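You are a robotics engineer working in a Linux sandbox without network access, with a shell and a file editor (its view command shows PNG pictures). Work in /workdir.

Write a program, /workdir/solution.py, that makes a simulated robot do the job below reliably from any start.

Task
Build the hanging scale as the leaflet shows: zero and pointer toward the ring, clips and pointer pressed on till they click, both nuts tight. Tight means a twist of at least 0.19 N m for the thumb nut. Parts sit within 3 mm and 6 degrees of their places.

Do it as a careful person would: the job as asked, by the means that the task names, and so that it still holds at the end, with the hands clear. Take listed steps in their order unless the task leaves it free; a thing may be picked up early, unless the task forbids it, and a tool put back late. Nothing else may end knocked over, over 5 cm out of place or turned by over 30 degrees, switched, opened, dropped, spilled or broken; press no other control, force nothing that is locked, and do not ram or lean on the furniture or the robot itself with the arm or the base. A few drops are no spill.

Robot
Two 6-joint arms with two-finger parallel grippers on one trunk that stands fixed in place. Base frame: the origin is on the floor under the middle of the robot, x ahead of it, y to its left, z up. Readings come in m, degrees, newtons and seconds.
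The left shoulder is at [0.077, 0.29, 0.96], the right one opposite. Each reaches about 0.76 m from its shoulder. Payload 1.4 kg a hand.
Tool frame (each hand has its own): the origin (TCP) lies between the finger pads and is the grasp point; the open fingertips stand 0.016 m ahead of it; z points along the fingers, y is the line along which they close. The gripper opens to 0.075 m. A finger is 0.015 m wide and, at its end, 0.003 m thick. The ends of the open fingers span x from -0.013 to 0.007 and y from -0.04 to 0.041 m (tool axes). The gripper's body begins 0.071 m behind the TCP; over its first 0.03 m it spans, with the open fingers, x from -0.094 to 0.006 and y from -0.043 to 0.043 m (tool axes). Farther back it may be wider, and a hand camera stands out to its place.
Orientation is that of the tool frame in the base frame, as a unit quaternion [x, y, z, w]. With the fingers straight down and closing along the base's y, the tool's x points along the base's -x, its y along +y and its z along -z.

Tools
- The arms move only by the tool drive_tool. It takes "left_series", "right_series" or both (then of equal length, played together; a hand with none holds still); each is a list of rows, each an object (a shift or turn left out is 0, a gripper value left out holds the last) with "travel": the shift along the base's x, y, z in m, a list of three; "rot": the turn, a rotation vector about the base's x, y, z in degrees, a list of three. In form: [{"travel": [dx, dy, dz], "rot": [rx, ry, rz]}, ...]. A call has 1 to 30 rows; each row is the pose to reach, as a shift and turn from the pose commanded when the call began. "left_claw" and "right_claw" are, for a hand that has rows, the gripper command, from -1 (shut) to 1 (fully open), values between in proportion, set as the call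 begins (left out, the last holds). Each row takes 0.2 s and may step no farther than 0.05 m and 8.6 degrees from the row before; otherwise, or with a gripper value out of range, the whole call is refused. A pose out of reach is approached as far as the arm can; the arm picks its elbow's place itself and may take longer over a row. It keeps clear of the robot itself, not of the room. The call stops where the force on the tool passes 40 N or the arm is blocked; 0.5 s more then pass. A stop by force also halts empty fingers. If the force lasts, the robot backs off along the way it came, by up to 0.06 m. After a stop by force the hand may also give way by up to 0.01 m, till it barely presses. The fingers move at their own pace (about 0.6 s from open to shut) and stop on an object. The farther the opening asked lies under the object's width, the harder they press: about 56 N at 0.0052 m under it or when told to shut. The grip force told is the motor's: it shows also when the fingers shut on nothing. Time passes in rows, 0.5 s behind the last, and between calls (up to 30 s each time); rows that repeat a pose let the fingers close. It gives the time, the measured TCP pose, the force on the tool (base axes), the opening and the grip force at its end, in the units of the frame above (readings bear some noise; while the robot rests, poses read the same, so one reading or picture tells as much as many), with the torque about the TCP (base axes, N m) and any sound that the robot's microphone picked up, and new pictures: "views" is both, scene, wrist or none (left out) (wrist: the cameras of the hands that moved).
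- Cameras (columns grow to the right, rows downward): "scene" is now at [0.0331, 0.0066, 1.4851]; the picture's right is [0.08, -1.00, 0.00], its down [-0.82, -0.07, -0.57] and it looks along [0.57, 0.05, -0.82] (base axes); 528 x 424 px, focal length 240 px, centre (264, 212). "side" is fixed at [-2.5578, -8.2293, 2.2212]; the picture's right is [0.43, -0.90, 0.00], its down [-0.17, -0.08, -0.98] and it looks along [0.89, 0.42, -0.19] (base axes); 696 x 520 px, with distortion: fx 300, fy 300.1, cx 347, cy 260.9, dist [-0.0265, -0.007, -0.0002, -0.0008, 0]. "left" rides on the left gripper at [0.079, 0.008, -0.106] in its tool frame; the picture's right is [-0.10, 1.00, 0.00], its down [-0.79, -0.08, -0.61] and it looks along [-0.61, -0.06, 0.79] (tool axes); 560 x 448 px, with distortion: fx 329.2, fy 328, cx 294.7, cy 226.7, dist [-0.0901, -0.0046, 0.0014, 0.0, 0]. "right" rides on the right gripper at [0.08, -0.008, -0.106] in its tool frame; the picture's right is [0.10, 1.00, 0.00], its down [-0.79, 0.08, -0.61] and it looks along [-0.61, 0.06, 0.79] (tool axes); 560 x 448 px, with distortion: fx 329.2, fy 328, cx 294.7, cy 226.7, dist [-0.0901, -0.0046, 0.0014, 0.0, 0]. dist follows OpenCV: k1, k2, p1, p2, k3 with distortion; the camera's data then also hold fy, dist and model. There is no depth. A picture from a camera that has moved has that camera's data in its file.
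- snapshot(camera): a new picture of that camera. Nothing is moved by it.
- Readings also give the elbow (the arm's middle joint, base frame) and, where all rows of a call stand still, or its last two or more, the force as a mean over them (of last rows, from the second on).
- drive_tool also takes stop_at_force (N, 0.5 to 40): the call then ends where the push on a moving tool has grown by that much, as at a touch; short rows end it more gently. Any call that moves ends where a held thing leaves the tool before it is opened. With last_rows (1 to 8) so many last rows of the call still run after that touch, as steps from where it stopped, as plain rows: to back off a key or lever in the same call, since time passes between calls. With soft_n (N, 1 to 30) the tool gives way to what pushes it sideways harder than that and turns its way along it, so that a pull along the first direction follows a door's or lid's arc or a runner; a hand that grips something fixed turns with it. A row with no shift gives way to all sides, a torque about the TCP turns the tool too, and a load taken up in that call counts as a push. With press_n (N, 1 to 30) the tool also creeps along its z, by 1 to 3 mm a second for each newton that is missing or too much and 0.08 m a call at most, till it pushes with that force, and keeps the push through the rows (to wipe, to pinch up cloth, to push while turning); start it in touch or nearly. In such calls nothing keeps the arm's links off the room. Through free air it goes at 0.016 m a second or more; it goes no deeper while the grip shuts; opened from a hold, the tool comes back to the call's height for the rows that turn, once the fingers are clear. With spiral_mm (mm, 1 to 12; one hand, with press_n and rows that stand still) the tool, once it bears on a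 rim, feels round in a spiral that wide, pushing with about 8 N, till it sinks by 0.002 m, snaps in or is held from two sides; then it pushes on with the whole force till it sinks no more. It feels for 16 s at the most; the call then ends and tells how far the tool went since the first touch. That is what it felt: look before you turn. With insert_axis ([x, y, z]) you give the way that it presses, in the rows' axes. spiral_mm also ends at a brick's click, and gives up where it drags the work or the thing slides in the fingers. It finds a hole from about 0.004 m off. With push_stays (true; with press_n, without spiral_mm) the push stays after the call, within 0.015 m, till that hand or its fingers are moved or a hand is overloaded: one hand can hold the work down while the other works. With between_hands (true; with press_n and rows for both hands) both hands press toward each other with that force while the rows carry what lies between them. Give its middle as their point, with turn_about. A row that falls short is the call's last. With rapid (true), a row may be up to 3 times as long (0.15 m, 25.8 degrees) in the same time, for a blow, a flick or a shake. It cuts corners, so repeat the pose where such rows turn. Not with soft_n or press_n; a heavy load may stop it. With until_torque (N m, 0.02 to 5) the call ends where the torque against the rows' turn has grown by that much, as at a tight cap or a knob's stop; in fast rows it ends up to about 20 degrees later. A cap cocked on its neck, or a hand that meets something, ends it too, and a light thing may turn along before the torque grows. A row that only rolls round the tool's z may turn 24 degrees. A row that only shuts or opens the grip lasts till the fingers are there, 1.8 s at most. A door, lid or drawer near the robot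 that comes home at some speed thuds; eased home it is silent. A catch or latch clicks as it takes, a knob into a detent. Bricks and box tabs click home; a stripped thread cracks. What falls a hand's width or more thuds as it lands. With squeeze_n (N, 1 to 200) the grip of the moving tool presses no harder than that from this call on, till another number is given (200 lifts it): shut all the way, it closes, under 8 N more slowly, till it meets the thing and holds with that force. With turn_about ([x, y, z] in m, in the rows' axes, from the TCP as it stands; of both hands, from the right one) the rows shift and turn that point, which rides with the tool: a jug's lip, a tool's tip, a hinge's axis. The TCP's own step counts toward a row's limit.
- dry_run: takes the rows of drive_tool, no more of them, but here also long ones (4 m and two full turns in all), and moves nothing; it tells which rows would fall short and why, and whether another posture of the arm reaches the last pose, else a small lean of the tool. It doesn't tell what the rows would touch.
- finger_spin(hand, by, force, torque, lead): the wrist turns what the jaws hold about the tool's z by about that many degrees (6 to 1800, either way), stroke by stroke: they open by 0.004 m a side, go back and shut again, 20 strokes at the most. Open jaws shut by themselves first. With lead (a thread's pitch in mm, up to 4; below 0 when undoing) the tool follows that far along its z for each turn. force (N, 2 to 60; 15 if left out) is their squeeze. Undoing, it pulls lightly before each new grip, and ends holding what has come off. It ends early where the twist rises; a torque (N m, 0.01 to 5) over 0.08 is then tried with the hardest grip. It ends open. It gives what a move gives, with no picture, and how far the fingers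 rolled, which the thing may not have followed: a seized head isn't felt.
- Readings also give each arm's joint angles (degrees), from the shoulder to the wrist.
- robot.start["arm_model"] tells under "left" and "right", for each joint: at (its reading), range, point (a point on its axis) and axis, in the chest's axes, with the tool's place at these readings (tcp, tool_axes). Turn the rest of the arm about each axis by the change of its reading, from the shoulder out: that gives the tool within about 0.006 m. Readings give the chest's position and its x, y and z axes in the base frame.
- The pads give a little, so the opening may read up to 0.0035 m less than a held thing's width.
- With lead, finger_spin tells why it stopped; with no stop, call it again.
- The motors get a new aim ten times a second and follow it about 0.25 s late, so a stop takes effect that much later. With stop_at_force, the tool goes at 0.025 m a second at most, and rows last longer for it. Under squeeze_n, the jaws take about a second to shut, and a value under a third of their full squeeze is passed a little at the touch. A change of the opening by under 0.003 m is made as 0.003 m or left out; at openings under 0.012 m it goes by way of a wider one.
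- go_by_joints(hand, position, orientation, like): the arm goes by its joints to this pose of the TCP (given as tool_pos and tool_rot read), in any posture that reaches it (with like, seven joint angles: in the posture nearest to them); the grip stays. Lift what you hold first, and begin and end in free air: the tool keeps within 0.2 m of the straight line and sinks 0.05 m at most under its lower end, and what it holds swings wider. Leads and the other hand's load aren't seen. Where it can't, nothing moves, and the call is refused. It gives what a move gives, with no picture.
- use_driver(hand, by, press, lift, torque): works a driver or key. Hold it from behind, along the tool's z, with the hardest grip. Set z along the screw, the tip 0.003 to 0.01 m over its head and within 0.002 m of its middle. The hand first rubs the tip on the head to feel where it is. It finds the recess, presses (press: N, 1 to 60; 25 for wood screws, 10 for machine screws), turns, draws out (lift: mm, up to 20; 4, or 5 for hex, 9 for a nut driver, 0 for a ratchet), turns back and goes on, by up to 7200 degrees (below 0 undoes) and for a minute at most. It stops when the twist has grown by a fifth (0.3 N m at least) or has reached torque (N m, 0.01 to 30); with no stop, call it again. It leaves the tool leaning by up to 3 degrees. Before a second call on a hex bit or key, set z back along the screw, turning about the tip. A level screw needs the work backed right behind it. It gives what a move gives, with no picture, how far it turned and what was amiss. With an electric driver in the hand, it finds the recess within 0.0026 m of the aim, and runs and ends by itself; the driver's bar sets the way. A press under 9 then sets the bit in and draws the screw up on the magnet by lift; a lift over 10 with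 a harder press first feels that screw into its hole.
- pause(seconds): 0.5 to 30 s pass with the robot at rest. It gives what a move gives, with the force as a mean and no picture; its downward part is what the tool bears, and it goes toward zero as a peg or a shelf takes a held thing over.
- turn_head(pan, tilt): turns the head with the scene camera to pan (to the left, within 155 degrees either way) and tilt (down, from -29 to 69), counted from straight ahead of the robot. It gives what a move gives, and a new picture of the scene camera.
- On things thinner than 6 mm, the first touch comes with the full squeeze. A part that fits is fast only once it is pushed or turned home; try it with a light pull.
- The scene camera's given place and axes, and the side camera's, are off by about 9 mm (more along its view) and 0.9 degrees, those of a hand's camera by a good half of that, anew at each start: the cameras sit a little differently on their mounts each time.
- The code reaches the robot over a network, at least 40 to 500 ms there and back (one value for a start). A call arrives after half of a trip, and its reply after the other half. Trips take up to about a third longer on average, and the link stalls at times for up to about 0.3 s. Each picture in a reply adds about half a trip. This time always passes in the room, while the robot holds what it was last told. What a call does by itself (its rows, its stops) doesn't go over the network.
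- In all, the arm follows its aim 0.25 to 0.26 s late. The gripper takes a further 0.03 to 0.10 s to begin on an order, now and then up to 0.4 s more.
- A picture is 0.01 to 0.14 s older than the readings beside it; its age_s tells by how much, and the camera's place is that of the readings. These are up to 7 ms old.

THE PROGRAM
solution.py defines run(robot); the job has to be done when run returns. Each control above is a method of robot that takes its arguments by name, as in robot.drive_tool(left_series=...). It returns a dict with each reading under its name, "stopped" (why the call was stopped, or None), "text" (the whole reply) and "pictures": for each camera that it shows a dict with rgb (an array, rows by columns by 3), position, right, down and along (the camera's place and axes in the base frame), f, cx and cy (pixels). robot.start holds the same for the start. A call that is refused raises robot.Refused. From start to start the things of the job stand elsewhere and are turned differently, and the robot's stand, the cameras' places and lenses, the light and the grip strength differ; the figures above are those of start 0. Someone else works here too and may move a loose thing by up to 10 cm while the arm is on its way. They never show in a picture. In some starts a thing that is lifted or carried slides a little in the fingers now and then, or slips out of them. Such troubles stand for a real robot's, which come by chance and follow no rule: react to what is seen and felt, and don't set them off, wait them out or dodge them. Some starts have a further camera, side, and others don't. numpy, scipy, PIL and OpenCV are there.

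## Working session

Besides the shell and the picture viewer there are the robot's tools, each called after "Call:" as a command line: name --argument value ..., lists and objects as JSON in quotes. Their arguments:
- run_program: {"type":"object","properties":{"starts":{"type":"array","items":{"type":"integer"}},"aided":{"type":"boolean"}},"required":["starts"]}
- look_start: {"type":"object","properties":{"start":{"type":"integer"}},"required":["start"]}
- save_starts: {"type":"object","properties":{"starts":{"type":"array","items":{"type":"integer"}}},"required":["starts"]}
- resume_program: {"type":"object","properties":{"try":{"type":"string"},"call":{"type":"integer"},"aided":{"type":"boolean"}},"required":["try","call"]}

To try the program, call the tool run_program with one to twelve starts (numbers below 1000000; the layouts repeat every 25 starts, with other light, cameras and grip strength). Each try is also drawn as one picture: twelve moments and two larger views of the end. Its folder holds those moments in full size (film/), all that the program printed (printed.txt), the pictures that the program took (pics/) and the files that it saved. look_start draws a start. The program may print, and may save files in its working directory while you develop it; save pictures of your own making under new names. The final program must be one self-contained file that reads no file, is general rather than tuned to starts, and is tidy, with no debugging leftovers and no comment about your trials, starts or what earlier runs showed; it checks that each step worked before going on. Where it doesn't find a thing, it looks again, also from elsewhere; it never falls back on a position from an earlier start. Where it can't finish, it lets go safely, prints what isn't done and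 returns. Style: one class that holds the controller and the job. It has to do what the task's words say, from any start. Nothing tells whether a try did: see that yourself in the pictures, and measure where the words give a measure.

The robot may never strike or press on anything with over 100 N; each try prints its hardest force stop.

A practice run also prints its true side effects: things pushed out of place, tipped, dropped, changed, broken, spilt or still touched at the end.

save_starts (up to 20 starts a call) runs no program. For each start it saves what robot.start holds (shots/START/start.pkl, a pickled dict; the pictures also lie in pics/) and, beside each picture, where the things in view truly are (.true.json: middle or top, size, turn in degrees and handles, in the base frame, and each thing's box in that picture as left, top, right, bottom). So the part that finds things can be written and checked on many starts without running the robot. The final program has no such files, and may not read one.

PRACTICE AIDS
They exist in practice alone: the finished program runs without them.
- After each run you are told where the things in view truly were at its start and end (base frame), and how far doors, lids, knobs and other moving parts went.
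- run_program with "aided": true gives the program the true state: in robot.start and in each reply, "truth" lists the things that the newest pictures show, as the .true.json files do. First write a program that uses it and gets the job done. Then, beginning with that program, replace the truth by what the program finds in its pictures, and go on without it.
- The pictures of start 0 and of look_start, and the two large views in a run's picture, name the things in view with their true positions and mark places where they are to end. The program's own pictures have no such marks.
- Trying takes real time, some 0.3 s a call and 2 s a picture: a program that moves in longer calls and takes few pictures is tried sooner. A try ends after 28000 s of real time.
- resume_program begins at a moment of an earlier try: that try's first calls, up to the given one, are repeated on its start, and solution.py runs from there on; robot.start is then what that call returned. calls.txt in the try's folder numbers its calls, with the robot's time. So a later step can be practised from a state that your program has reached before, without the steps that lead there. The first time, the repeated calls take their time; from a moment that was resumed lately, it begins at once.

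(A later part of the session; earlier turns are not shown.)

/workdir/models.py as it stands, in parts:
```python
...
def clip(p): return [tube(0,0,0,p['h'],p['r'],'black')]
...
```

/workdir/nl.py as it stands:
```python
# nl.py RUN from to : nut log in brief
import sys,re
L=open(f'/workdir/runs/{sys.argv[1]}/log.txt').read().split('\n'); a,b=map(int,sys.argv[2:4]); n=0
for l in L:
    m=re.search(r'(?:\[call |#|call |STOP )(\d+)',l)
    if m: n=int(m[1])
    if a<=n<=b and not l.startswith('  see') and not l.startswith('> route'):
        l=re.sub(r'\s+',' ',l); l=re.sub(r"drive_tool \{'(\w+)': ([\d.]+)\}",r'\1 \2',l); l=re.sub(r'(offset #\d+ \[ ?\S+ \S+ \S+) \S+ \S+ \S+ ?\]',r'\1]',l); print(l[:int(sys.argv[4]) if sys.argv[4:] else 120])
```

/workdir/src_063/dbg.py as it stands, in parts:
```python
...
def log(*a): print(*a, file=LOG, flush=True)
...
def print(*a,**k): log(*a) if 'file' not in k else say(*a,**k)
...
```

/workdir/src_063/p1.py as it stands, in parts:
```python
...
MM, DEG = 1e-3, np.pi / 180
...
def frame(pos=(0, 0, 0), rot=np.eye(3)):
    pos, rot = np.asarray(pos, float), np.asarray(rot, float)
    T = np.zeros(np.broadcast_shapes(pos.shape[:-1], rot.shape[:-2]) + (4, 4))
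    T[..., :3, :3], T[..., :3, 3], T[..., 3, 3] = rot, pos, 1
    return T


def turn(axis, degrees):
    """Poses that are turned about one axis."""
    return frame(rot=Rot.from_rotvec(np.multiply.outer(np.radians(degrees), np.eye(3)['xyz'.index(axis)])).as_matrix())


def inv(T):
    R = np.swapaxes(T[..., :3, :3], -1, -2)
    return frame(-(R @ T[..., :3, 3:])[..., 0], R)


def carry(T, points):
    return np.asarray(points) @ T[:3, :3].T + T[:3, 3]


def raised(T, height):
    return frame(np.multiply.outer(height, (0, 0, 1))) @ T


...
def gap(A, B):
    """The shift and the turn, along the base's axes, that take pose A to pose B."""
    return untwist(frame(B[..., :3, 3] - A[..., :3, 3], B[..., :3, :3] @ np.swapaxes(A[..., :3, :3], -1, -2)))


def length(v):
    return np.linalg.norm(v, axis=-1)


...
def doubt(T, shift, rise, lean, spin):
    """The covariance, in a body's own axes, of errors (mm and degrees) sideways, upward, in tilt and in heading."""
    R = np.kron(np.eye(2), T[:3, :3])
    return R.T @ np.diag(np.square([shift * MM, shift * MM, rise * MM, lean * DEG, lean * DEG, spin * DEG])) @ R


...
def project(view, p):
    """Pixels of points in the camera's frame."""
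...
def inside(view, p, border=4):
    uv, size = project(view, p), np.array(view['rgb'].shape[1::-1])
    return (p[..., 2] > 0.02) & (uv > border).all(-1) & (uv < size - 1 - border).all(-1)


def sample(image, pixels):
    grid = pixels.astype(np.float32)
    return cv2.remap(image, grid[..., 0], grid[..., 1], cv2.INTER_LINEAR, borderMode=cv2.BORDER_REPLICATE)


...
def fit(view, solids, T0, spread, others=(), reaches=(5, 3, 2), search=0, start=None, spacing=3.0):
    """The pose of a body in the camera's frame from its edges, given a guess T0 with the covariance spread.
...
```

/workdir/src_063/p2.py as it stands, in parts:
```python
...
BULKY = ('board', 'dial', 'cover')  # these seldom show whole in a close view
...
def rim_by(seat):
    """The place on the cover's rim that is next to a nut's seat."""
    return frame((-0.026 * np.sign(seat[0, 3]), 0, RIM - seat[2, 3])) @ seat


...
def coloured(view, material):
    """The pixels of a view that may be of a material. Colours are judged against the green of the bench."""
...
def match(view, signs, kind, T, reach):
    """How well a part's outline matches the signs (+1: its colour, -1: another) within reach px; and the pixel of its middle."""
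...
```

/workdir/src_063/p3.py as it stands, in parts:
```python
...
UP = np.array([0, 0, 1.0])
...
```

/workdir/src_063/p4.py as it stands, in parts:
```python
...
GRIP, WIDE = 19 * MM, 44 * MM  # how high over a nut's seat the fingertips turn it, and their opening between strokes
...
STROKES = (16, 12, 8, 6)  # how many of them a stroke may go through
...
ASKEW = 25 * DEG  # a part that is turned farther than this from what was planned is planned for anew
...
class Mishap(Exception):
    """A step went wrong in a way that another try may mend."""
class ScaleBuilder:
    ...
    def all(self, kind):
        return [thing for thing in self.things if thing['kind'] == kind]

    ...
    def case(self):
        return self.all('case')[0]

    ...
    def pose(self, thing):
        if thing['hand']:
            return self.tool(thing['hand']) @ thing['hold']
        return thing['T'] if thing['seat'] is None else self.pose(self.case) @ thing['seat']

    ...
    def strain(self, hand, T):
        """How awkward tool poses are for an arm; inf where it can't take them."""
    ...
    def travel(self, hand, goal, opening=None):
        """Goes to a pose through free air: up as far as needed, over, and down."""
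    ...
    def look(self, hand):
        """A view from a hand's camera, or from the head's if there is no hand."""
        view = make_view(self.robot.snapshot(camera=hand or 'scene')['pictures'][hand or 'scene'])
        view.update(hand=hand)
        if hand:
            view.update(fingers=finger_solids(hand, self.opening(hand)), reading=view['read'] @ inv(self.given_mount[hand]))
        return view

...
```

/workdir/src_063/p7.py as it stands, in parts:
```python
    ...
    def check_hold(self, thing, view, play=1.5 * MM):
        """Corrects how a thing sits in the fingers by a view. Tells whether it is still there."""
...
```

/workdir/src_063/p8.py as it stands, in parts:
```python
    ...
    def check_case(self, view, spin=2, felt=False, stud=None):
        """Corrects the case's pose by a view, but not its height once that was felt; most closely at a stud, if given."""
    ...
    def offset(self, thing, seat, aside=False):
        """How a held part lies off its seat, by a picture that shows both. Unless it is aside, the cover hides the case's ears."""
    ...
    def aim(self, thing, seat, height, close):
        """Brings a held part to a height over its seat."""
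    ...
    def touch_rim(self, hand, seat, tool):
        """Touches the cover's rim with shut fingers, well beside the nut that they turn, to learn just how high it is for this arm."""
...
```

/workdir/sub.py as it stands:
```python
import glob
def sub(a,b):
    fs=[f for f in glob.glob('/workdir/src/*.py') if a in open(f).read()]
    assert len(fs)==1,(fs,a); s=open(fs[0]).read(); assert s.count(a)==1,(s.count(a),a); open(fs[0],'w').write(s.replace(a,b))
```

View /workdir/v/a.png

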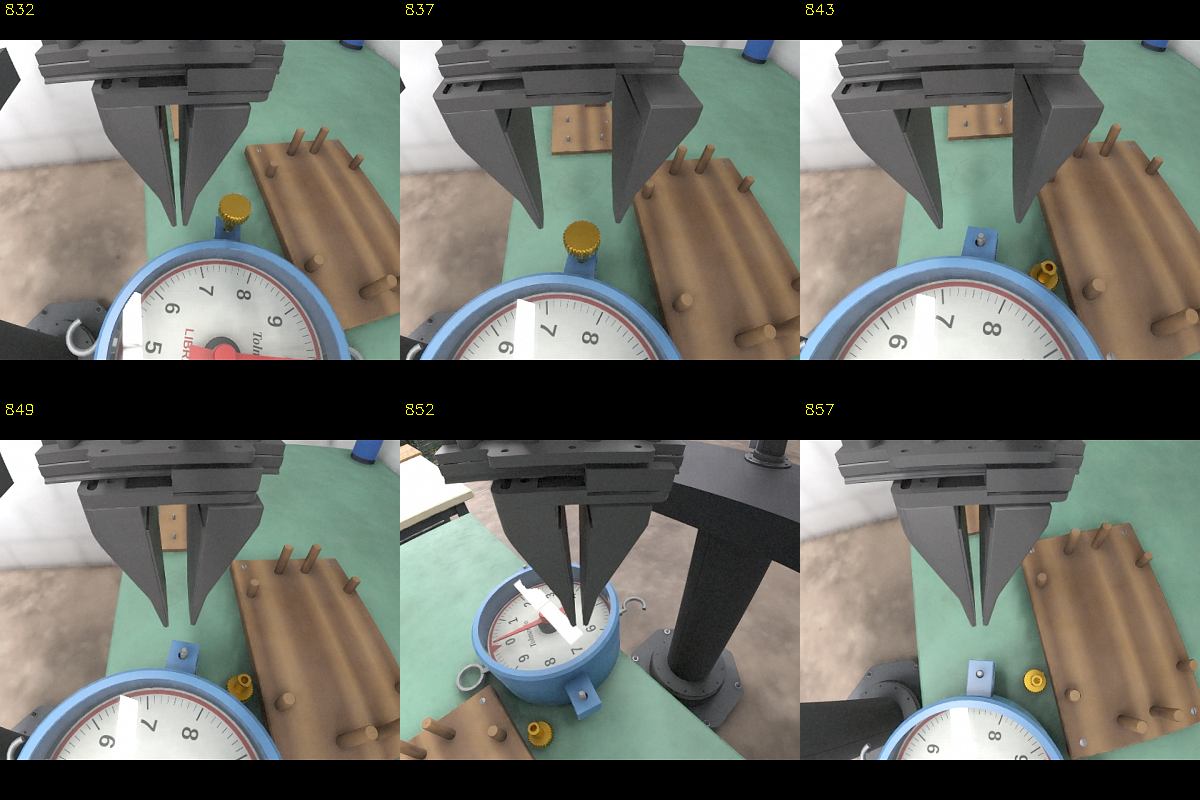

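```bash
cd /workdir && for d in runs/063* runs/056*; do grep -A6 "^> tighten" $d/log.txt | grep "press_n" | sed -E 's/.*\[ *[-0-9.]+ +[-0-9.]+ +([0-9.]+) *\] F.*/\1/' | tr '\n' ' '; done; echo; cat > e.py <<'EOF'
from sub import sub
sub('''    poses = T @ turn('z', np.arange(-90, 90, 0.5))
    p = np.array([carry(pose, points) for pose in poses])
    blue = sample(np.float32(coloured(view, 'blue')), project(view, p)) - 0.5
    score = (blue * inside(view, p)) @ np.sign(0.013 - np.abs(points[:, 1]))
    return poses[cv2.GaussianBlur(score, (0, 0), 3).argmax()] if score.max() > 7 else None
''','''    turns, eye = turn('z', np.arange(-90, 90, 0.5)), inv(T)[:3, 3]
    local = np.array([carry(spin, points) for spin in turns])
    rays = local + (eye - local) * np.reshape((7, 14, 22), (3, 1, 1, 1)) * MM / max(eye[2] - 8 * MM, 0.025)
    p, unhidden = carry(T, local), (length(rays[..., :2]) > 88 * MM).all(0)
    blue = sample(np.float32(coloured(view, 'blue')), project(view, p)) - 0.5
    score = (blue * inside(view, p) * unhidden) @ np.sign(0.013 - np.abs(points[:, 1]))
    return T @ turns[cv2.GaussianBlur(score, (0, 0), 3).argmax()] if score.max() > 7 else None
''')
sub('''            found = fit(view, solids, headed, doubt(T, 1, errors[1] / 2, errors[2] / 2, 2), others, (4, 3, 2))
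''','''            turned = fit(view, solids, headed, doubt(T, 1, errors[1] / 2, errors[2] / 2, 2), others, (4, 3, 2))
            found = found if kind == 'cover' and turned['share'] < found['share'] - 0.02 else turned
''')
sub('''        return np.stack([np.mean([np.roll(strain, -k, 2) for k in range(n + 1)], 0) + 16 / n - 1 for n in STROKES], 2)
''','''        brink = 2.0 * np.isinf(strain)
        return np.stack([np.mean([np.roll(strain, -k, 2) for k in range(n + 1)], 0) + 16 / n - 1
                         + np.roll(brink, 1, 2) + np.roll(brink, -n - 1, 2) for n in STROKES], 2)
''')
sub('''    def touch_rim(self, hand, seat, tool):''','''    def touch_rim(self, hand, seat, stroke):''')
sub('''        tools = frame((turn('z', [30, -30]) @ rim_by(seat))[:, :3, 3] - seat[:3, 3] - GRIP * UP) @ tool
        tool = tools[self.strain(hand, self.case['T'] @ tools).argmin()]
''','''        tools = stroke[:, None].copy().repeat(2, 1)
        tools[..., :3, 3] += (turn('z', [30, -30]) @ rim_by(seat))[:, :3, 3] - seat[:3, 3] - GRIP * UP
        tools = tools.reshape(-1, 4, 4)
        tool = tools[(self.strain(hand, self.case['T'] @ tools) + 0.1 * np.arange(len(tools))).argmin()]
''')
sub('''        self.case['T'] = raised(self.case['T'], np.clip(gap(self.case['T'] @ tool, self.tool(hand))[2] + MM / 2, -7 * MM, 7 * MM))
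''','''        rise = gap(self.case['T'] @ tool, self.tool(hand))[2] + MM / 2
        if abs(rise) > 10 * MM:
            raise Mishap("the cover's rim is not where it was seen")
        self.case['T'] = raised(self.case['T'], rise)
''')
sub("self.touch_rim(hand, seat, poses[0])","self.touch_rim(hand, seat, poses)")
sub('''        tools = stroke[:, None].copy().repeat(2, 1)
        tools[..., :3, 3] += (turn('z', [30, -30]) @ rim_by(seat))[:, :3, 3] - seat[:3, 3] - GRIP * UP
        tools = tools.reshape(-1, 4, 4)
''','''        shifts = frame((turn('z', [30, -30]) @ rim_by(seat))[:, :3, 3] - seat[:3, 3] - GRIP * UP)
        tools = (shifts @ stroke[:, None]).reshape(-1, 4, 4)
''')
EOF
python e.py; python nl.py 063_start143 518 745 130 | head -120
```

```text
830.2 830.6 848. 833.4 830.4 830.6 830. 831.1 830.7 831.7 831. 831.2 831. 832. 830.4 841. 830.9 831. 832. 831.7 832.6 829. 829.1 830.4 829.8 830.1 830.7 830.4 831.7 831.9 831. 831.5 833.1 831.5 832.8 831.4 831.3 830.2 833.1 830.7 
< take True
> insert dial [call 518]
 offset #521 [-0.1 8.3 26.9] true [ 2.2 0.1 34.5 -1. 1. ]
 offset #525 [-0.5 2.6 29.5] true [ 1.8 -7.1 37.5 -3. 2. ]
 offset #527 [ 1.4 1.3 29.4] true [ 2.8 -8.8 37.5 -3. 2. ]
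 offset #530 [ 1.6 0.1 29.4] true [ 2.4 -10.2 37.5 -3. 2. ]
 offset #532 [-1.1 0.1 31.1] true [-0.3 -9.4 40.5 -3. 2. ]
 offset #534 [ 1.8 -0.3 22.8] true [ 0.2 -10.3 31.5 -3. 2. ]
 offset #537 [ 1. 0.9 20.1] true [-1.3 -7.7 28.5 -4. 2. ]
 offset #541 [-1.3 0.9 23.5] true [-4.9 -7.5 31.5 -4. 2. ]
 offset #545 [-1.4 -0.4 21.3] true [-5.3 -8.8 29.5 -5. 2. ]
 offset #549 [-0.9 -0.3 21.6] true [-4.8 -9.7 28.5 -4. 2. ]
 call 551 press_n 4 r [358.6 18.1 821.2] F [2.9 4.9 5.5] w 25.5 56.8 
 offset #552 [ 0.5 0.6 15.9] true [-3.6 -7.8 21.5 -4. 2. ]
 offset #556 [-1.3 -0.1 18.9] true [-5.8 -8. 25.5 -5. 2. ]
 offset #560 [ 2.2 -0.8 18.3] true [-2.2 -8.2 23.5 -5. 2. ]
 offset #564 [-1.3 1. 19.1] true [-5.4 -6.6 25.5 -5. 2. ]
 offset #567 [-1.6 0.4 18.4] true [-4.1 -7. 24.5 -5. 2. ]
 offset #571 [ 1.8 0.2 19.2] true [-1.8 -6.8 24.5 -5. 2. ]
 call 574 press_n 4 r [360.5 16.1 821. ] F [2.3 4.5 4.8] w 25.5 57.4 
 offset #575 [ 0.2 2.7 14.8] true [-2.3 -6. 21.5 -5. 2. ]
 call 576 drive_tool {'press_n': 7, 'spiral_mm': 3} r [361. 15.2 820.1] F [-1.3 0.6 9. ] w 25.5 56.9 the right tool went since the
 offset #577 [ 0.8 3.9 13.9] true [-2. -4.6 21.5 -4. 3. ]
 offset #582 [ 0.8 1. 18.1] true [-2.3 -7.1 22.5 -6. 2. ]
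 offset #586 [-2.1 0.8 20.3] true [-5.4 -7.7 25.5 -6. 2. ]
 offset #590 [ 0.1 0.1 19.] true [-4. -8.1 24.5 -6. 2. ]
 offset #594 [ 0.3 0.4 18.7] true [-5.4 -7.7 24.5 -6. 2. ]
 offset #598 [-0.9 0.7 19.3] true [-7.6 -7.8 24.5 -6. 2. ]
 call 602 press_n 4 r [359.2 20.7 821.1] F [2.5 4. 5.7] w 25.5 57.0 
 offset #603 [-0.6 0.4 16.] true [-5.8 -8. 21.5 -6. 3. ]
 offset #606 [ 2.3 -1.2 17.1] true [-4.6 -9.4 22.5 -6. 2. ]
 offset #610 [ 0.6 0.7 18.3] true [-6.9 -7.3 24.5 -7. 2. ]
 offset #614 [-0.9 1.8 18.9] true [-8.8 -6.1 25.5 -8. 3. ]
 offset #618 [ 0.2 1.3 19.] true [-8.3 -7. 24.5 -8. 3. ]
 offset #620 [-0.4 1.1 19.1] true [-8.3 -7. 25.5 -8. 3. ]
 call 624 press_n 4 r [359.4 19.3 820.9] F [-1.6 -1.8 3.8] w 25.5 56.8 
 offset #625 [ 2.6 1.3 14.8] true [-4.9 -7.5 21.5 -8. 3. ]
 call 626 drive_tool {'press_n': 7, 'spiral_mm': 3} r [360.5 18.2 820.3] F [ 2.5 6.7 10.4] w 25.5 57.3 the right tool went since t
 offset #627 [ 2.5 2.6 14.1] true [-4.1 -7. 21.5 -8. 3. ]
 offset #632 [ 2.2 2. 19.7] true [-7.3 -6.3 23.5 -8. 2. ]
 offset #636 [-1.9 0.7 19.] true [-11.3 -7.5 24.5 -8. 3. ]
 offset #640 [-0.7 -0.6 19.4] true [-10.8 -8.3 24.5 -8. 3. ]
 offset #644 [ 1.7 0.2 18.2] true [-9.9 -7.8 23.5 -8. 2. ]
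 offset #648 [-0.9 0.2 18.5] true [-12.1 -8. 24.5 -9. 2. ]
 call 652 press_n 4 r [361.1 23.8 821. ] F [3.2 4.3 5.6] w 25.5 56.6 
 offset #653 [ 1.6 0.2 15.8] true [-9.8 -9.1 21.5 -9. 3. ]
 offset #657 [ 2.4 -1. 18.6] true [-9.9 -8.4 23.5 -9. 2. ]
 offset #661 [-1.1 1.2 19.1] true [-14.5 -6.4 25.5 -9. 2. ]
 offset #665 [ 1.8 0.4 18.2] true [-11.8 -7.1 23.5 -9. 2. ]
 offset #669 [-1.6 1.1 18.6] true [-14.5 -6.4 25.5 -9. 2. ]
 offset #673 [ 2. 0.6 18.4] true [-13.1 -6.8 24.5 -9. 2. ]
 call 677 press_n 4 r [365.7 26.7 821.3] F [2.3 5. 5.7] w 25.5 57.1 
 offset #678 [ 1. 2. 15.3] true [-14.9 -6.3 22.5 -10. 3. ]
 call 679 drive_tool {'press_n': 7, 'spiral_mm': 3} r [367.1 25.8 819.6] F [-5. -3.4 9.5] w 25.5 56.6 the right tool went since th
 offset #680 [-0.2 2.9 13.5] true [-14. -5.8 21.5 -10. 3. ]
 offset #685 [ 0.3 2.6 19.9] true [-17.7 -5.2 24.5 -10. 3. ]
 offset #689 [ 2.4 0.1 17.8] true [-17.1 -8.3 21.5 -11. 2. ]
 offset #693 [ 2.3 -0.1 17.9] true [-19.8 -7.5 22.5 -12. 2. ]
 offset #695 [-0.7 0.3 19.3] true [-23.9 -6.4 23.5 -13. 2. ]
 call 696 press_n 4 r [368.7 33.9 821.2] F [3.8 5.9 4. ] w 25.5 56.9 
 offset #697 [ 0.2 -0.1 16.6] true [-21.9 -8. 21.5 -13. 2. ]
 offset #700 [-0.2 0.4 18.6] true [-24. -4.8 24.5 -14. 3. ]
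 offset #704 [ 2.2 0.5 17.4] true [-21.8 -4.7 23.5 -15. 2. ]
Trying again: the case has moved.
> empty_hands [call 708]
 call 709 stop_at_force 25 r [371.9 37.1 852.9] F [-2.2 -3.6 -3.9] w 25.5 56.5 
> put dial [call 709]
 lower left -1.6 Fz 12.9
 grip w 43.2
> seek_case [call 718]
> draw_back [call 725]
> fit_part dial 0 [call 725]
<route 1.5 right 88 tilt 1 from [ 382.8 -446.6 741.7] h29.8 t1.3 to None cpu 0.0
<route 1.5 right 88 tilt 1 from [ 382.8 -446.6 741.7] h29.8 t1.3 to None cpu 0.0
> take dial [call 725]
 lower left -1.3 Fz 5.9
 grip w 25.5
< take True
> insert dial [call 738]
 STOP 739 drive_tool stopped in row 30 (right hand): the held thing left the tool; the commanded pose is now the measured one
 note 739 stopped in row 30 (right hand): the held thing left the tool; the commanded pose is now the measured one
Trying again: the arm met something on its way, or lost its load.
> empty_hands [call 740]
 call 741 stop_at_force 25 r [ 417.2 -102.5 910.6] F [-0.2 -0.8 -2.9] w 0.0 40.4 
 grip w 12.9
> seek dial [call 743]
add dial [ 424.8 -122.2 768.8] h-169.6 t19.4 #745
> seek_case [call 745]
```

```bash
cd /workdir && awk '/fit_part dial/{f=1} /offset #532/{exit} f' runs/063_start143/log.txt | sed 's/  */ /g' | cut -c1-140 | tail -42; python ov.py 063_start143 3 480 518:dial 521:dial 552:dial
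```

```text
<route 5.1 right 19 tilt 30 from [ 626.4 -243.4 740.6] h-93.8 t0.5 to [ 342.2 -419.7 739.9] h60.0 t0.0 cpu 0.7
> route dial [call 488]
<route 5.1 right 19 tilt 30 from [ 626.4 -243.4 740.6] h-93.8 t0.5 to [ 342.2 -419.7 739.9] h60.0 t0.0 cpu 0.7
> take dial [call 488]
 see #491 r dial 0.94 739 [-2.6 2.3 -3.3 -0.4 0.4 -0.3]
 see #493 r dial 0.93 821 [-0.7 0.3 -0.1 0.1 0.1 -0.1]
 lower left -0.3 Fz 3.1
 grip w 25.2
 see #499 r dial 0.19 167 [-0. 0. -0.1 0.3 0.2 -0. ]
 see #499 r dial 0.91 810 [ 4.8 2. -0.1 -0.5 -0.2 0. ]
< take True
> put dial [call 499]
 see #502 r dial 0.88 798 [ 0.7 -1. -0.3 -1.5 -0.6 0.5]
 lower left 1.1 Fz 6.6
 grip w 43.2
 see #508 r dial 0.94 783 [-4.7 -2.4 2.5 -0.4 0.8 0.5]
> route dial [call 508]
<route 0.0 right 62 tilt 1 from [ 337.6 -422.2 742.4] h60.5 t0.9 to None cpu 0.0
> take dial [call 508]
 see #510 r dial 0.96 734 [ 2.8 -0.1 -1.6 -0.6 -0.2 0.2]
 see #512 r dial 0.96 791 [ 0.2 1.3 -0.4 -0. -0. 0.2]
 lower left -1.7 Fz 9.7
 grip w 25.5
 see #518 r dial 0.95 828 [ 1.5 0.7 -0.9 0.1 -0.1 0.2]
< take True
> insert dial [call 518]
 see #521 r dial 0.91 794 [ 0.6 -1.1 -0.8 0. -0.3 0. ]
 see #521 r case 0.42 57 [-1.7 0.8 -0.3 0.1 0. -0.1]
 see #521 r case 0.51 88 [-5.5 2.3 5.1 0.2 -1.5 -1.5]
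 offset #521 [-0.1 8.3 26.9 -1. -0.6 1.3] true [ 2.2 0.1 34.5 -1. 1. ]
 see #525 r dial 0.92 803 [ 0.3 0.9 -1. 0. -0. 0.1]
 see #525 r case 0.57 92 [-1.6 1.4 1.4 0.1 -0.2 0.4]
 offset #525 [-0.5 2.6 29.5 -0.1 0.1 -0.5] true [ 1.8 -7.1 37.5 -3. 2. ]
 see #527 r dial 0.93 806 [ 0.1 0.5 -1.3 0. -0. -0. ]
 see #527 r case 0.6 95 [ 0.3 0.7 0.2 0.1 0. -0.5]
 offset #527 [ 1.4 1.3 29.4 -0. -0.1 0.2] true [ 2.8 -8.8 37.5 -3. 2. ]
 see #530 r dial 0.91 794 [-1.4 0.7 -1.9 -0.1 0.3 0. ]
 see #530 r case 0.63 97 [-0.2 0.3 0.2 0.1 0.1 -0.2]
 offset #530 [ 1.6 0.1 29.4 0.2 -0.7 0.2] true [ 2.4 -10.2 37.5 -3. 2. ]
 see #532 r dial 0.93 808 [ 1.2 1.1 -0.7 0.1 -0.3 -0.8]
 see #532 r case 0.55 84 [ 0.5 0.5 -0.4 0.1 0.1 -0.4]
 see #532 r case 0.51 82 [-0.3 -0.8 -0.4 0.2 0. 0.3]
```

View /workdir/v/a.png

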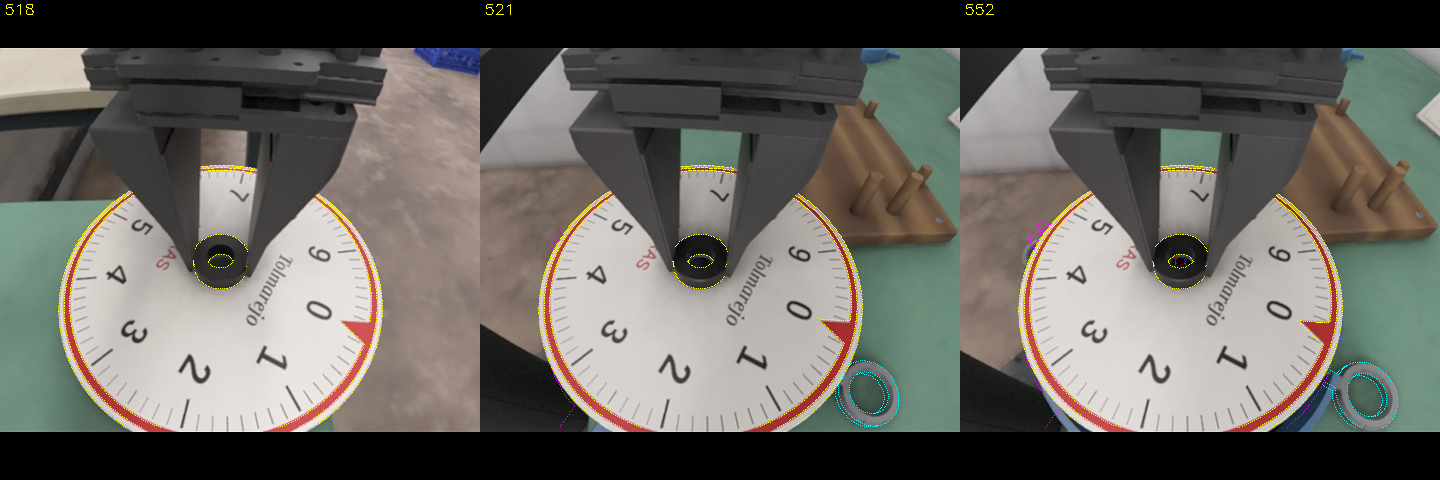

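```bash
cd /workdir && cat > st2.py <<'EOF'
# st2.py RUN... : presses per insert by kind, est-true error before first press
import sys,glob,re,collections,numpy as np
P=collections.defaultdict(list); E=collections.defaultdict(list)
for r in sys.argv[1:]:
  for d in sorted(glob.glob(f'/workdir/runs/{r}*')):
    kind=None
    for l in open(d+'/log.txt'):
        m=re.match(r'> (insert|cap) ([a-z ]+) \[',l)
        if m: kind=m[2]; P[kind].append([d[-3:],0]); continue
        if l.startswith(('> ','RELEASE','Trying')): kind=None
        if kind and "'press_n': 4" in l:
            P[kind][-1][1]+=1
            if P[kind][-1][1]==1 and last is not None: E[kind].append(last)
        m=re.match(r'\s+offset #\d+ \[(.*?)\] true \[(.*?)\]',l)
        if m: last=np.array(m[1].split()[:3],float)-np.array(m[2].split()[:3],float)
        elif 'offset' in l: last=None
for k,v in P.items():
    e=np.array(E[k]).reshape(-1,3); print('%-9s'%k,' '.join(str(n) if n<4 else f'{n}({s})' for s,n in v))
    if len(e): print('          xy',np.sort(np.hypot(e[:,0],e[:,1]))[[len(e)//2,-3,-2,-1]].round(1),'z',np.sort(e[:,2])[[0,1,len(e)//2,-2,-1]].round(1))
EOF
python st2.py 056 063
```

```text
hook bar  1 1 1 8(131) 1 1 1 1 1 1 1 1 1 1 1 1 1 1 2 2 1 1 1 1
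          xy [1.4 1.9 1.9 2.5] z [-0.5 -0.2  0.6  2.2  2.7]
hanger    1 1 1 3 1 2 1 1 1 0 1 1 1 1 1 2 1 1 1 1 1 1 1 1 1
          xy [0.9 1.4 1.6 2.4] z [-2.  -2.  -0.2  0.9  1. ]
spring    1 1 1 1 1 1 1 1 1 1 1 1 1 1 1 12(135) 1 1 2 1 2 1 1 1 1 1 0 1 1 1 1 1 1 1 1 1 1 1 1 1 1 1 1 1 1 2 1 1 1 1 1
          xy [0.6 1.3 1.5 2. ] z [-0.9 -0.7  0.   1.2  1.3]
pinion    1 2 2 1 2 1 2 1 1 1 1 1 1 1 2 1 1 1 3 1 1 2 1 1
          xy [0.9 1.4 1.7 2.3] z [-1.4 -1.2  0.7  2.   2.1]
bridge    1 1 1 1 1 1 1 2 1 1 1 1 1 1 1 1 1 1 1 1 1 1 1
          xy [0.9 1.5 1.6 2.2] z [-2.3 -2.1 -0.8  0.3  0.6]
clip      1 1 1 1 1 1 1 1 1 2 1 1 1 2 1 1 2 1 1 2 0 1 1 1 1 3 1 1 1 1 1 2 1 1 1 1 1 1 1 1 1 1 1 1 1 1
          xy [0.9 1.8 2.3 3.4] z [-2.3 -1.6  0.2  2.7  2.9]
dial      1 2 1 1 1 1 1 8(142) 1 0 1 1 1 1 1 1 2 7(143) 0 2 1 1 2 1 1 1
          xy [ 1.2  3.8  8.6 10.2] z [-6.9 -6.8 -0.3  1.9  5.2]
pointer   1 1 1 4(131) 1 2 1 1 1 1 1 1 2 1 1 2 1 5(145) 1 2 1 1 11(151)
          xy [1.  1.9 1.9 1.9] z [-6.1 -1.5 -0.3  3.2  3.6]
cover     1 1 2 1 2 1 1 1 1 1 1 1 2 1 2 1 1 0 1 0 1 1 1
          xy [1.7 3.1 3.3 3.8] z [-1.3 -1.2  0.1  1.1  2.5]
nut       6(128) 3 5(131) 1 4(132) 1 6(133) 1 1 1 1 3 1 1 3 1 7(147) 1 1 2 2 2 1 3 2 1 1 1 1 2 1 1 5(145) 4(146) 2 4(149) 1 1 1 1 1
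          xy [1.4 2.7 2.8 2.8] z [-0.2 -0.1  0.7  2.3  2.5]
```

```bash
cd /workdir && awk '/insert pointer/{f=1} /RELEASE pointer/{print; exit} f' runs/063_start151/log.txt | grep -v "  see" | sed 's/  */ /g' | grep -B1 -A1 "call\|bear" | grep -v "^--" | sed -E 's/drive_tool //; s/(offset #[0-9]+ \[ ?\S+ \S+ \S+) \S+ \S+ \S+ ?\]/\1]/' | cut -c1-150 | head -64;  awk '/insert pointer/{f=1} /RELEASE pointer/{print; exit} f' runs/063_start145/log.txt | grep -v "  see" | sed 's/  */ /g' | grep -B1 -A1 "call\|bear" | grep -v "^--" | sed -E 's/drive_tool //; s/(offset #[0-9]+ \[ ?\S+ \S+ \S+) \S+ \S+ \S+ ?\]/\1]/' | cut -c1-150 | head -34
```

```text
> insert pointer [call 472]
 offset #475 [-1.8 -3.2 22.7] true [-1. -2.1 21. -1. 2. ]
 offset #499 [ 1.6 1.1 10.3] true [ 2.6 -0.5 10. 0. 1. ]
 call 503 {'press_n': 4} r [400.3 13.4 818.3] F [2.5 2.7 6.3] w 14.6 50.6 
 offset #504 [ 0.8 0.9 6.1] true [ 1.7 -0. 6. 0. 1. ]
 offset #507 [ 0.5 -0.3 8.8] true [ 2.1 -1.4 7. 0. 1. ]
 call 508 {'press_n': 4} r [400.4 13.5 818.2] F [1.3 2.4 7.2] w 14.6 51.3 
 offset #509 [ 0.7 0. 5.8] true [ 1.7 -0. 6. 0. 1. ]
 call 510 {'press_n': 7, 'spiral_mm': 3} r [402.1 13.5 817.7] F [ 1.6 2.7 10.2] w 14.6 50.9 the right tool went since the first touch: [0.0006, 0.0009
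 offset #511 [-0.3 -0.8 5.4] true [ 0.8 -0.9 6. -1. 1. ]
 offset #526 [-0.3 -0.2 10.3] true [1.3 0.3 9. 1. 1. ]
 call 527 {'press_n': 4} r [404.3 12.9 818.3] F [0.3 1.3 6.4] w 14.6 51.1 
 offset #528 [-2.6 1.7 6.1] true [-1.4 2. 6. 1. 2. ]
 offset #544 [-0.3 -0.2 10.9] true [ 0.6 0.6 10. 1. 1. ]
 call 545 {'press_n': 4} r [401.9 12.7 817.9] F [-0.7 -0.1 6.7] w 14.6 50.5 
 offset #546 [-0. -1.2 5.5] true [ 0.7 -0.4 6. 1. 1. ]
 call 547 {'press_n': 7, 'spiral_mm': 3} r [401.8 14.3 817.1] F [-5.4 -5.1 9.9] w 14.6 50.4 the right tool went since the first touch: [0.0, 0.0012, -
 offset #548 [-0.9 -1.3 5.] true [ 0.6 -1.3 7. 2. 2. ]
 offset #556 [-0.3 -0.5 10.4] true [ 1.1 -0.8 8. 1. 1. ]
 call 557 {'press_n': 4} r [401.8 13. 817.9] F [-1.5 -1.1 7.5] w 14.6 51.4 
 offset #558 [-0.3 1. 6.7] true [1.2 0.5 6. 1. 1. ]
 offset #563 [ 0. 0.5 10.9] true [1.3 0.5 9. 1. 1. ]
 call 564 {'press_n': 4} r [401.5 15.9 817.7] F [1.8 2. 7.9] w 14.6 51.0 
 offset #565 [-1.4 -2. 5.9] true [-0.3 -2.1 6. 1. 1. ]
 call 566 {'press_n': 7, 'spiral_mm': 3} r [402.2 15.6 817.3] F [-1.6 -0.5 9.8] w 14.6 51.3 the right tool went since the first touch: [0.0, 0.0005, -
 offset #567 [-1.5 -1.9 5.6] true [-0.7 -2.1 7. 0. 2. ]
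 offset #583 [ 0.2 -0.4 9.5] true [ 1. -0.4 8. 1. 1. ]
 call 584 {'press_n': 4} r [404.2 12.5 818.2] F [0.7 1.2 6.8] w 14.6 50.8 
 offset #585 [-2. 2.2 6.5] true [-0. 2.3 6. 1. 1. ]
 offset #603 [ 0.4 -0.9 9.9] true [ 1.8 -1.4 9. 1. 0. ]
 call 607 {'press_n': 4} r [401.6 11.4 818. ] F [-0.8 0.6 6.1] w 14.6 50.5 
 offset #608 [ 1. 0.3 5.7] true [ 2.1 -0. 6. 1. 0. ]
 call 609 {'press_n': 7, 'spiral_mm': 3} r [401.4 12.8 817. ] F [-5.1 -4.2 8.9] w 14.6 51.0 the right tool went since the first touch: [0.0002, 0.0006
 offset #610 [ 0.3 0.1 4.9] true [ 2.1 -0. 6. 1. 1. ]
 offset #626 [-0.3 -0.6 10.6] true [ 0.7 -0.6 9. 0. 0. ]
 call 627 {'press_n': 4} r [399. 15.8 818. ] F [0.4 1.1 7.9] w 14.6 50.2 
 offset #628 [ 0.7 -3. 6.9] true [ 1.9 -3.6 6. 0. 1. ]
 offset #647 [-0.1 0. 10.6] true [0.6 0.4 9. 1. 0. ]
 call 648 {'press_n': 4} r [403.1 10.7 818.2] F [1.5 2.7 6.4] w 14.6 50.7 
 offset #649 [0.3 2.4 6.] true [1.3 2.7 6. 1. 1. ]
 call 650 {'press_n': 7, 'spiral_mm': 3} r [403.3 10.8 817.5] F [-5.7 -5.2 7.5] w 14.6 50.7 the right tool went since the first touch: [0.0002, 0.0005
 offset #651 [ 0. 2.1 5.5] true [1. 2.7 7. 0. 1. ]
 offset #656 [-0.1 -0.5 10.3] true [ 0.7 -1. 9. 0. 1. ]
 call 657 {'press_n': 4} r [404. 12.9 812.1] F [-3.3 -4.2 5.4] w 14.6 51.1 
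 offset #658 [-1.7 1.2 0.5] true [-0.9 1.5 0. 0. 1. ]
 note 659 heard: snap
 bear 659 [ -0. -0. -10.] moved [ 0.2 -0.6 -0.4 -0.1 -0.2 -0.1] F [3. 5. 6.6] heard: snap
 grip w 32.6
> insert pointer [call 709]
 offset #712 [ 0.8 -1.7 17.5] true [ 1.3 -0. 17. -1. 3. ]
 offset #718 [-0.2 0.4 12.8] true [-0.4 2.3 11. 0. 1. ]
 call 719 {'press_n': 4} r [ 415.6 -225.6 818.7] F [5.2 1.4 8.5] w 14.9 55.5 
 offset #720 [ 0.3 0.5 7.] true [-0.4 2.3 6. 0. 1. ]
 offset #736 [ 0.6 -0. 9.9] true [0.3 1. 9. 1. 1. ]
 call 740 {'press_n': 4} r [ 413.6 -228.1 818.8] F [-4.2 -0.2 6.2] w 14.9 55.2 
 offset #741 [ 0. -1. 5.8] true [ 0.2 -1.3 6. 1. 1. ]
 call 742 {'press_n': 7, 'spiral_mm': 3} r [ 413.7 -229.5 818.4] F [ 4.2 2.2 11.8] w 14.9 55.2 the right tool went since the first touch: [0.0002, -0.
 offset #743 [ 0.1 -1.3 5.4] true [ 0.2 -1.3 5. 1. 2. ]
 offset #764 [-0.5 0.1 9.9] true [-0.5 2.2 9. 0. 0. ]
 call 765 {'press_n': 4} r [ 415.5 -224.8 818.9] F [-1.3 -0.1 6.7] w 14.9 55.2 
 offset #766 [-1.1 0.8 6.2] true [-1.3 2.8 6. 0. 1. ]
 offset #773 [ 0.2 -0.2 10.5] true [ 0.1 1.8 10. 0. 1. ]
 call 774 {'press_n': 4} r [ 416.1 -229.1 818.5] F [0.1 0.4 6.5] w 14.9 55.1 
 offset #775 [ 1.3 0.2 5.6] true [1.3 1.3 6. 0. 0. ]
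 call 776 {'press_n': 7, 'spiral_mm': 3} r [ 417. -229.9 818.3] F [-4.5 1.2 8.8] w 14.9 55.4 the right tool went since the first touch: [0.0006, -0.00
 offset #777 [ 1.8 0.7 5.4] true [1.7 1.3 6. 1. 1. ]
 offset #796 [ 0.2 0. 10.] true [0.1 2.2 9. 0. 0. ]
 call 797 {'press_n': 4} r [ 414.8 -227.8 812.9] F [1.1 1.5 6.8] w 14.9 55.4 
 offset #798 [-0.4 -1. 0.4] true [-0. 1. 0. 0. 0.]
 note 799 heard: snap
 bear 799 [ -0. -0. -10.] moved [ 0. 0.4 -0.9 -0. 0.1 0.2] F [-4.7 -1.2 4. ] heard: snap
 grip w 33.0
```

```bash
cd /workdir && cat > e.py <<'EOF'
from sub import sub
sub('''        """How a held part lies off its seat, by a picture that shows both. Unless it is aside, the cover hides the case's ears."""
        view = self.look(thing['hand'])
        if not self.check_hold(thing, view):
            raise Mishap(f"the {thing['kind']} has slipped")
        spin = 0.02 if thing['kind'] == 'cover' and not aside else 2
        if not self.check_case(view, spin, thing['felt'], seat if thing['kind'] == 'nut' else None):
            raise Mishap('the case has moved')
        x = gap(self.case['T'] @ seat, self.pose(thing))
        if length(x[3:]) > ASKEW:
            raise Mishap(f"the {thing['kind']} is held the wrong way")
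        return x
''','''        """How a held part lies off its seat, by a picture that shows both. Unless it is aside, a wide part hides much of the case."""
        kind, view = thing['kind'], self.look(thing['hand'])
        if not self.check_hold(thing, view):
            raise Mishap(f'the {kind} has slipped')
        hiding = kind in BULKY and not aside
        if not self.check_case(view, 0.02 if hiding else 2, thing['felt'] or hiding and kind == 'dial', seat if kind == 'nut' else None):
            if not (hiding and kind == 'dial'):
                raise Mishap('the case has moved')
        x = gap(self.case['T'] @ seat, self.pose(thing))
        if length(x[3:]) > ASKEW:
            raise Mishap(f'the {kind} is held the wrong way')
        return x

    def approach(self, thing, seat, height):
        """Carries a part to a height over its seat. The dial is first held beside it, so that the case shows well."""
        hand = thing['hand']
        if thing['kind'] == 'dial':
            tools = raised(self.case['T'] @ seat, height + 0.005) @ inv(thing['hold']) @ frame(np.outer((1, -1), (0, 0.06, 0)))
            self.travel(hand, tools[self.strain(hand, tools).argmin()])
            self.offset(thing, seat, True)
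        self.travel(hand, raised(self.case['T'] @ seat, height) @ inv(thing['hold']))
        self.aim(thing, seat, height, 1.5 * MM)
''')
sub('''        self.travel(hand, raised(self.case['T'] @ seat, top) @ inv(thing['hold']))
        self.aim(thing, seat, top, 1.5 * MM)
        for attempt in range(12):
''','''        for attempt in range(12):
            if attempt % (3 if kind == 'dial' else 12) == 0:
                self.approach(thing, seat, top)
''')
sub('''        self.travel(thing['hand'], raised(self.case['T'] @ rim, 0.02) @ inv(thing['hold']))
        self.aim(thing, rim, 0.014, 1.5 * MM)
''','''        self.travel(thing['hand'], raised(self.case['T'] @ rim, 0.02) @ inv(thing['hold']))
        self.aim(thing, rim, 0.014, 1.5 * MM)
''')
EOF
python e.py; awk '/fit_part spring 1/{f=1} /case has moved/{print; exit} f' runs/063_start149/log.txt | sed 's/  */ /g' | cut -c1-140 | tail -12; awk '/case has moved/{f=1} /fit_part/{if(f)exit} f' runs/063_start149/log.txt | sed 's/  */ /g' | cut -c1-140 | head -20; grep -n "CHECKPOINT" runs/063_start143/log.txt runs/056_start142/log.txt runs/063_start148/log.txt runs/063_start138/log.txt | grep "clip', 1\|pointer\|cover" | cut -c1-120
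```

```text
 see #339 r spring 0.5 63 [ 1.3 -0.3 -3. -0. -0. -0.4]
 see #339 r spring 0.53 69 [ 1.4 0.2 -3.2 0. 0. 0.1]
 see #339 r spring 0.54 70 [ 1.2 -0.1 -3.2 -0.5 -1.5 -1.2]
 see #339 r spring 0.51 59 [ 0.7 0.2 -3.7 2.9 4.4 -0.3]
 see #339 r spring 0.63 66 [ 0.9 0.4 -6.4 -3.3 -5.8 -1.5]
 see #339 r spring 0.51 58 [ 0.6 0.5 -5. 6.7 11.8 0.4]
 see #339 r spring 0.61 53 [ 3.3 -0.7 -3.6 -7.7 -13.1 -0.9]
 see #339 r spring 0.67 73 [ 2.2 -0.5 -6.2 -2.7 -2.8 -1.5]
 see #339 r spring 0.56 72 [ 1.5 0.5 -3.2 1.9 -1. 0.2]
 see #339 r case 0.25 387 [ 0.4 -4.8 0. -0. -0. -1. ]
 see #339 r case 0.34 533 [ 1.8 -5.5 -0. -0.1 0.1 -1.9]
Trying again: the case has moved.
Trying again: the case has moved.
> empty_hands [call 339]
 call 340 drive_tool {'stop_at_force': 25} r [ 388.1 -147.4 786.5] F [ 1.5 0.8 -3.9] w 12.0 60.4 
> put spring [call 340]
 see #342 r spring 0.9 126 [ 0.2 -0.1 -3.1 0. 0. 0.3]
 lower left -2.3 Fz 2.7
 grip w 29.8
 see #349 r spring 0.9 163 [ 0.6 0.2 -0.5 0.2 -0. 0.3]
> seek_case [call 349]
 see #352 r case 0.68 928 [ 7.1 -5.8 0.1 0.3 1. -3. ]
 see #352 r case 0.22 317 [12.5 -8. 3. -3.3 -3.7 6. ]
 see #352 r case 0.68 928 [ 7.1 -5.8 0. 0.3 1.1 -3. ]
 see #352 r case 0.25 346 [ 8.4 -4. -4.2 -2.6 1.1 -52. ]
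 see #352 r case 0.24 359 [ 7.1 -7.3 0.9 -8.9 -1. -43.8]
 see #352 r case 0.28 414 [ 7.4 -6.5 0.2 -1.6 0.1 -59.2]
> draw_back [call 352]
runs/063_start143/log.txt:600:CHECKPOINT insert ('clip', 1) 488 t=881
runs/063_start143/log.txt:1013:CHECKPOINT insert ('pointer', 0) 826 t=1384
runs/063_start143/log.txt:1106:CHECKPOINT cap ('cover', 0) 883 t=1483
runs/056_start142/log.txt:579:CHECKPOINT insert ('clip', 1) 441 t=678
runs/056_start142/log.txt:916:CHECKPOINT insert ('pointer', 0) 717 t=1012
runs/056_start142/log.txt:980:CHECKPOINT cap ('cover', 0) 753 t=1066
runs/063_start148/log.txt:560:CHECKPOINT insert ('clip', 1) 457 t=707
runs/063_start148/log.txt:730:CHECKPOINT insert ('pointer', 0) 592 t=868
runs/063_start138/log.txt:613:CHECKPOINT insert ('clip', 1) 532 t=808
runs/063_start138/log.txt:752:CHECKPOINT insert ('pointer', 0) 643 t=951
runs/063_start138/log.txt:885:CHECKPOINT cap ('cover', 0) 751 t=1120
```

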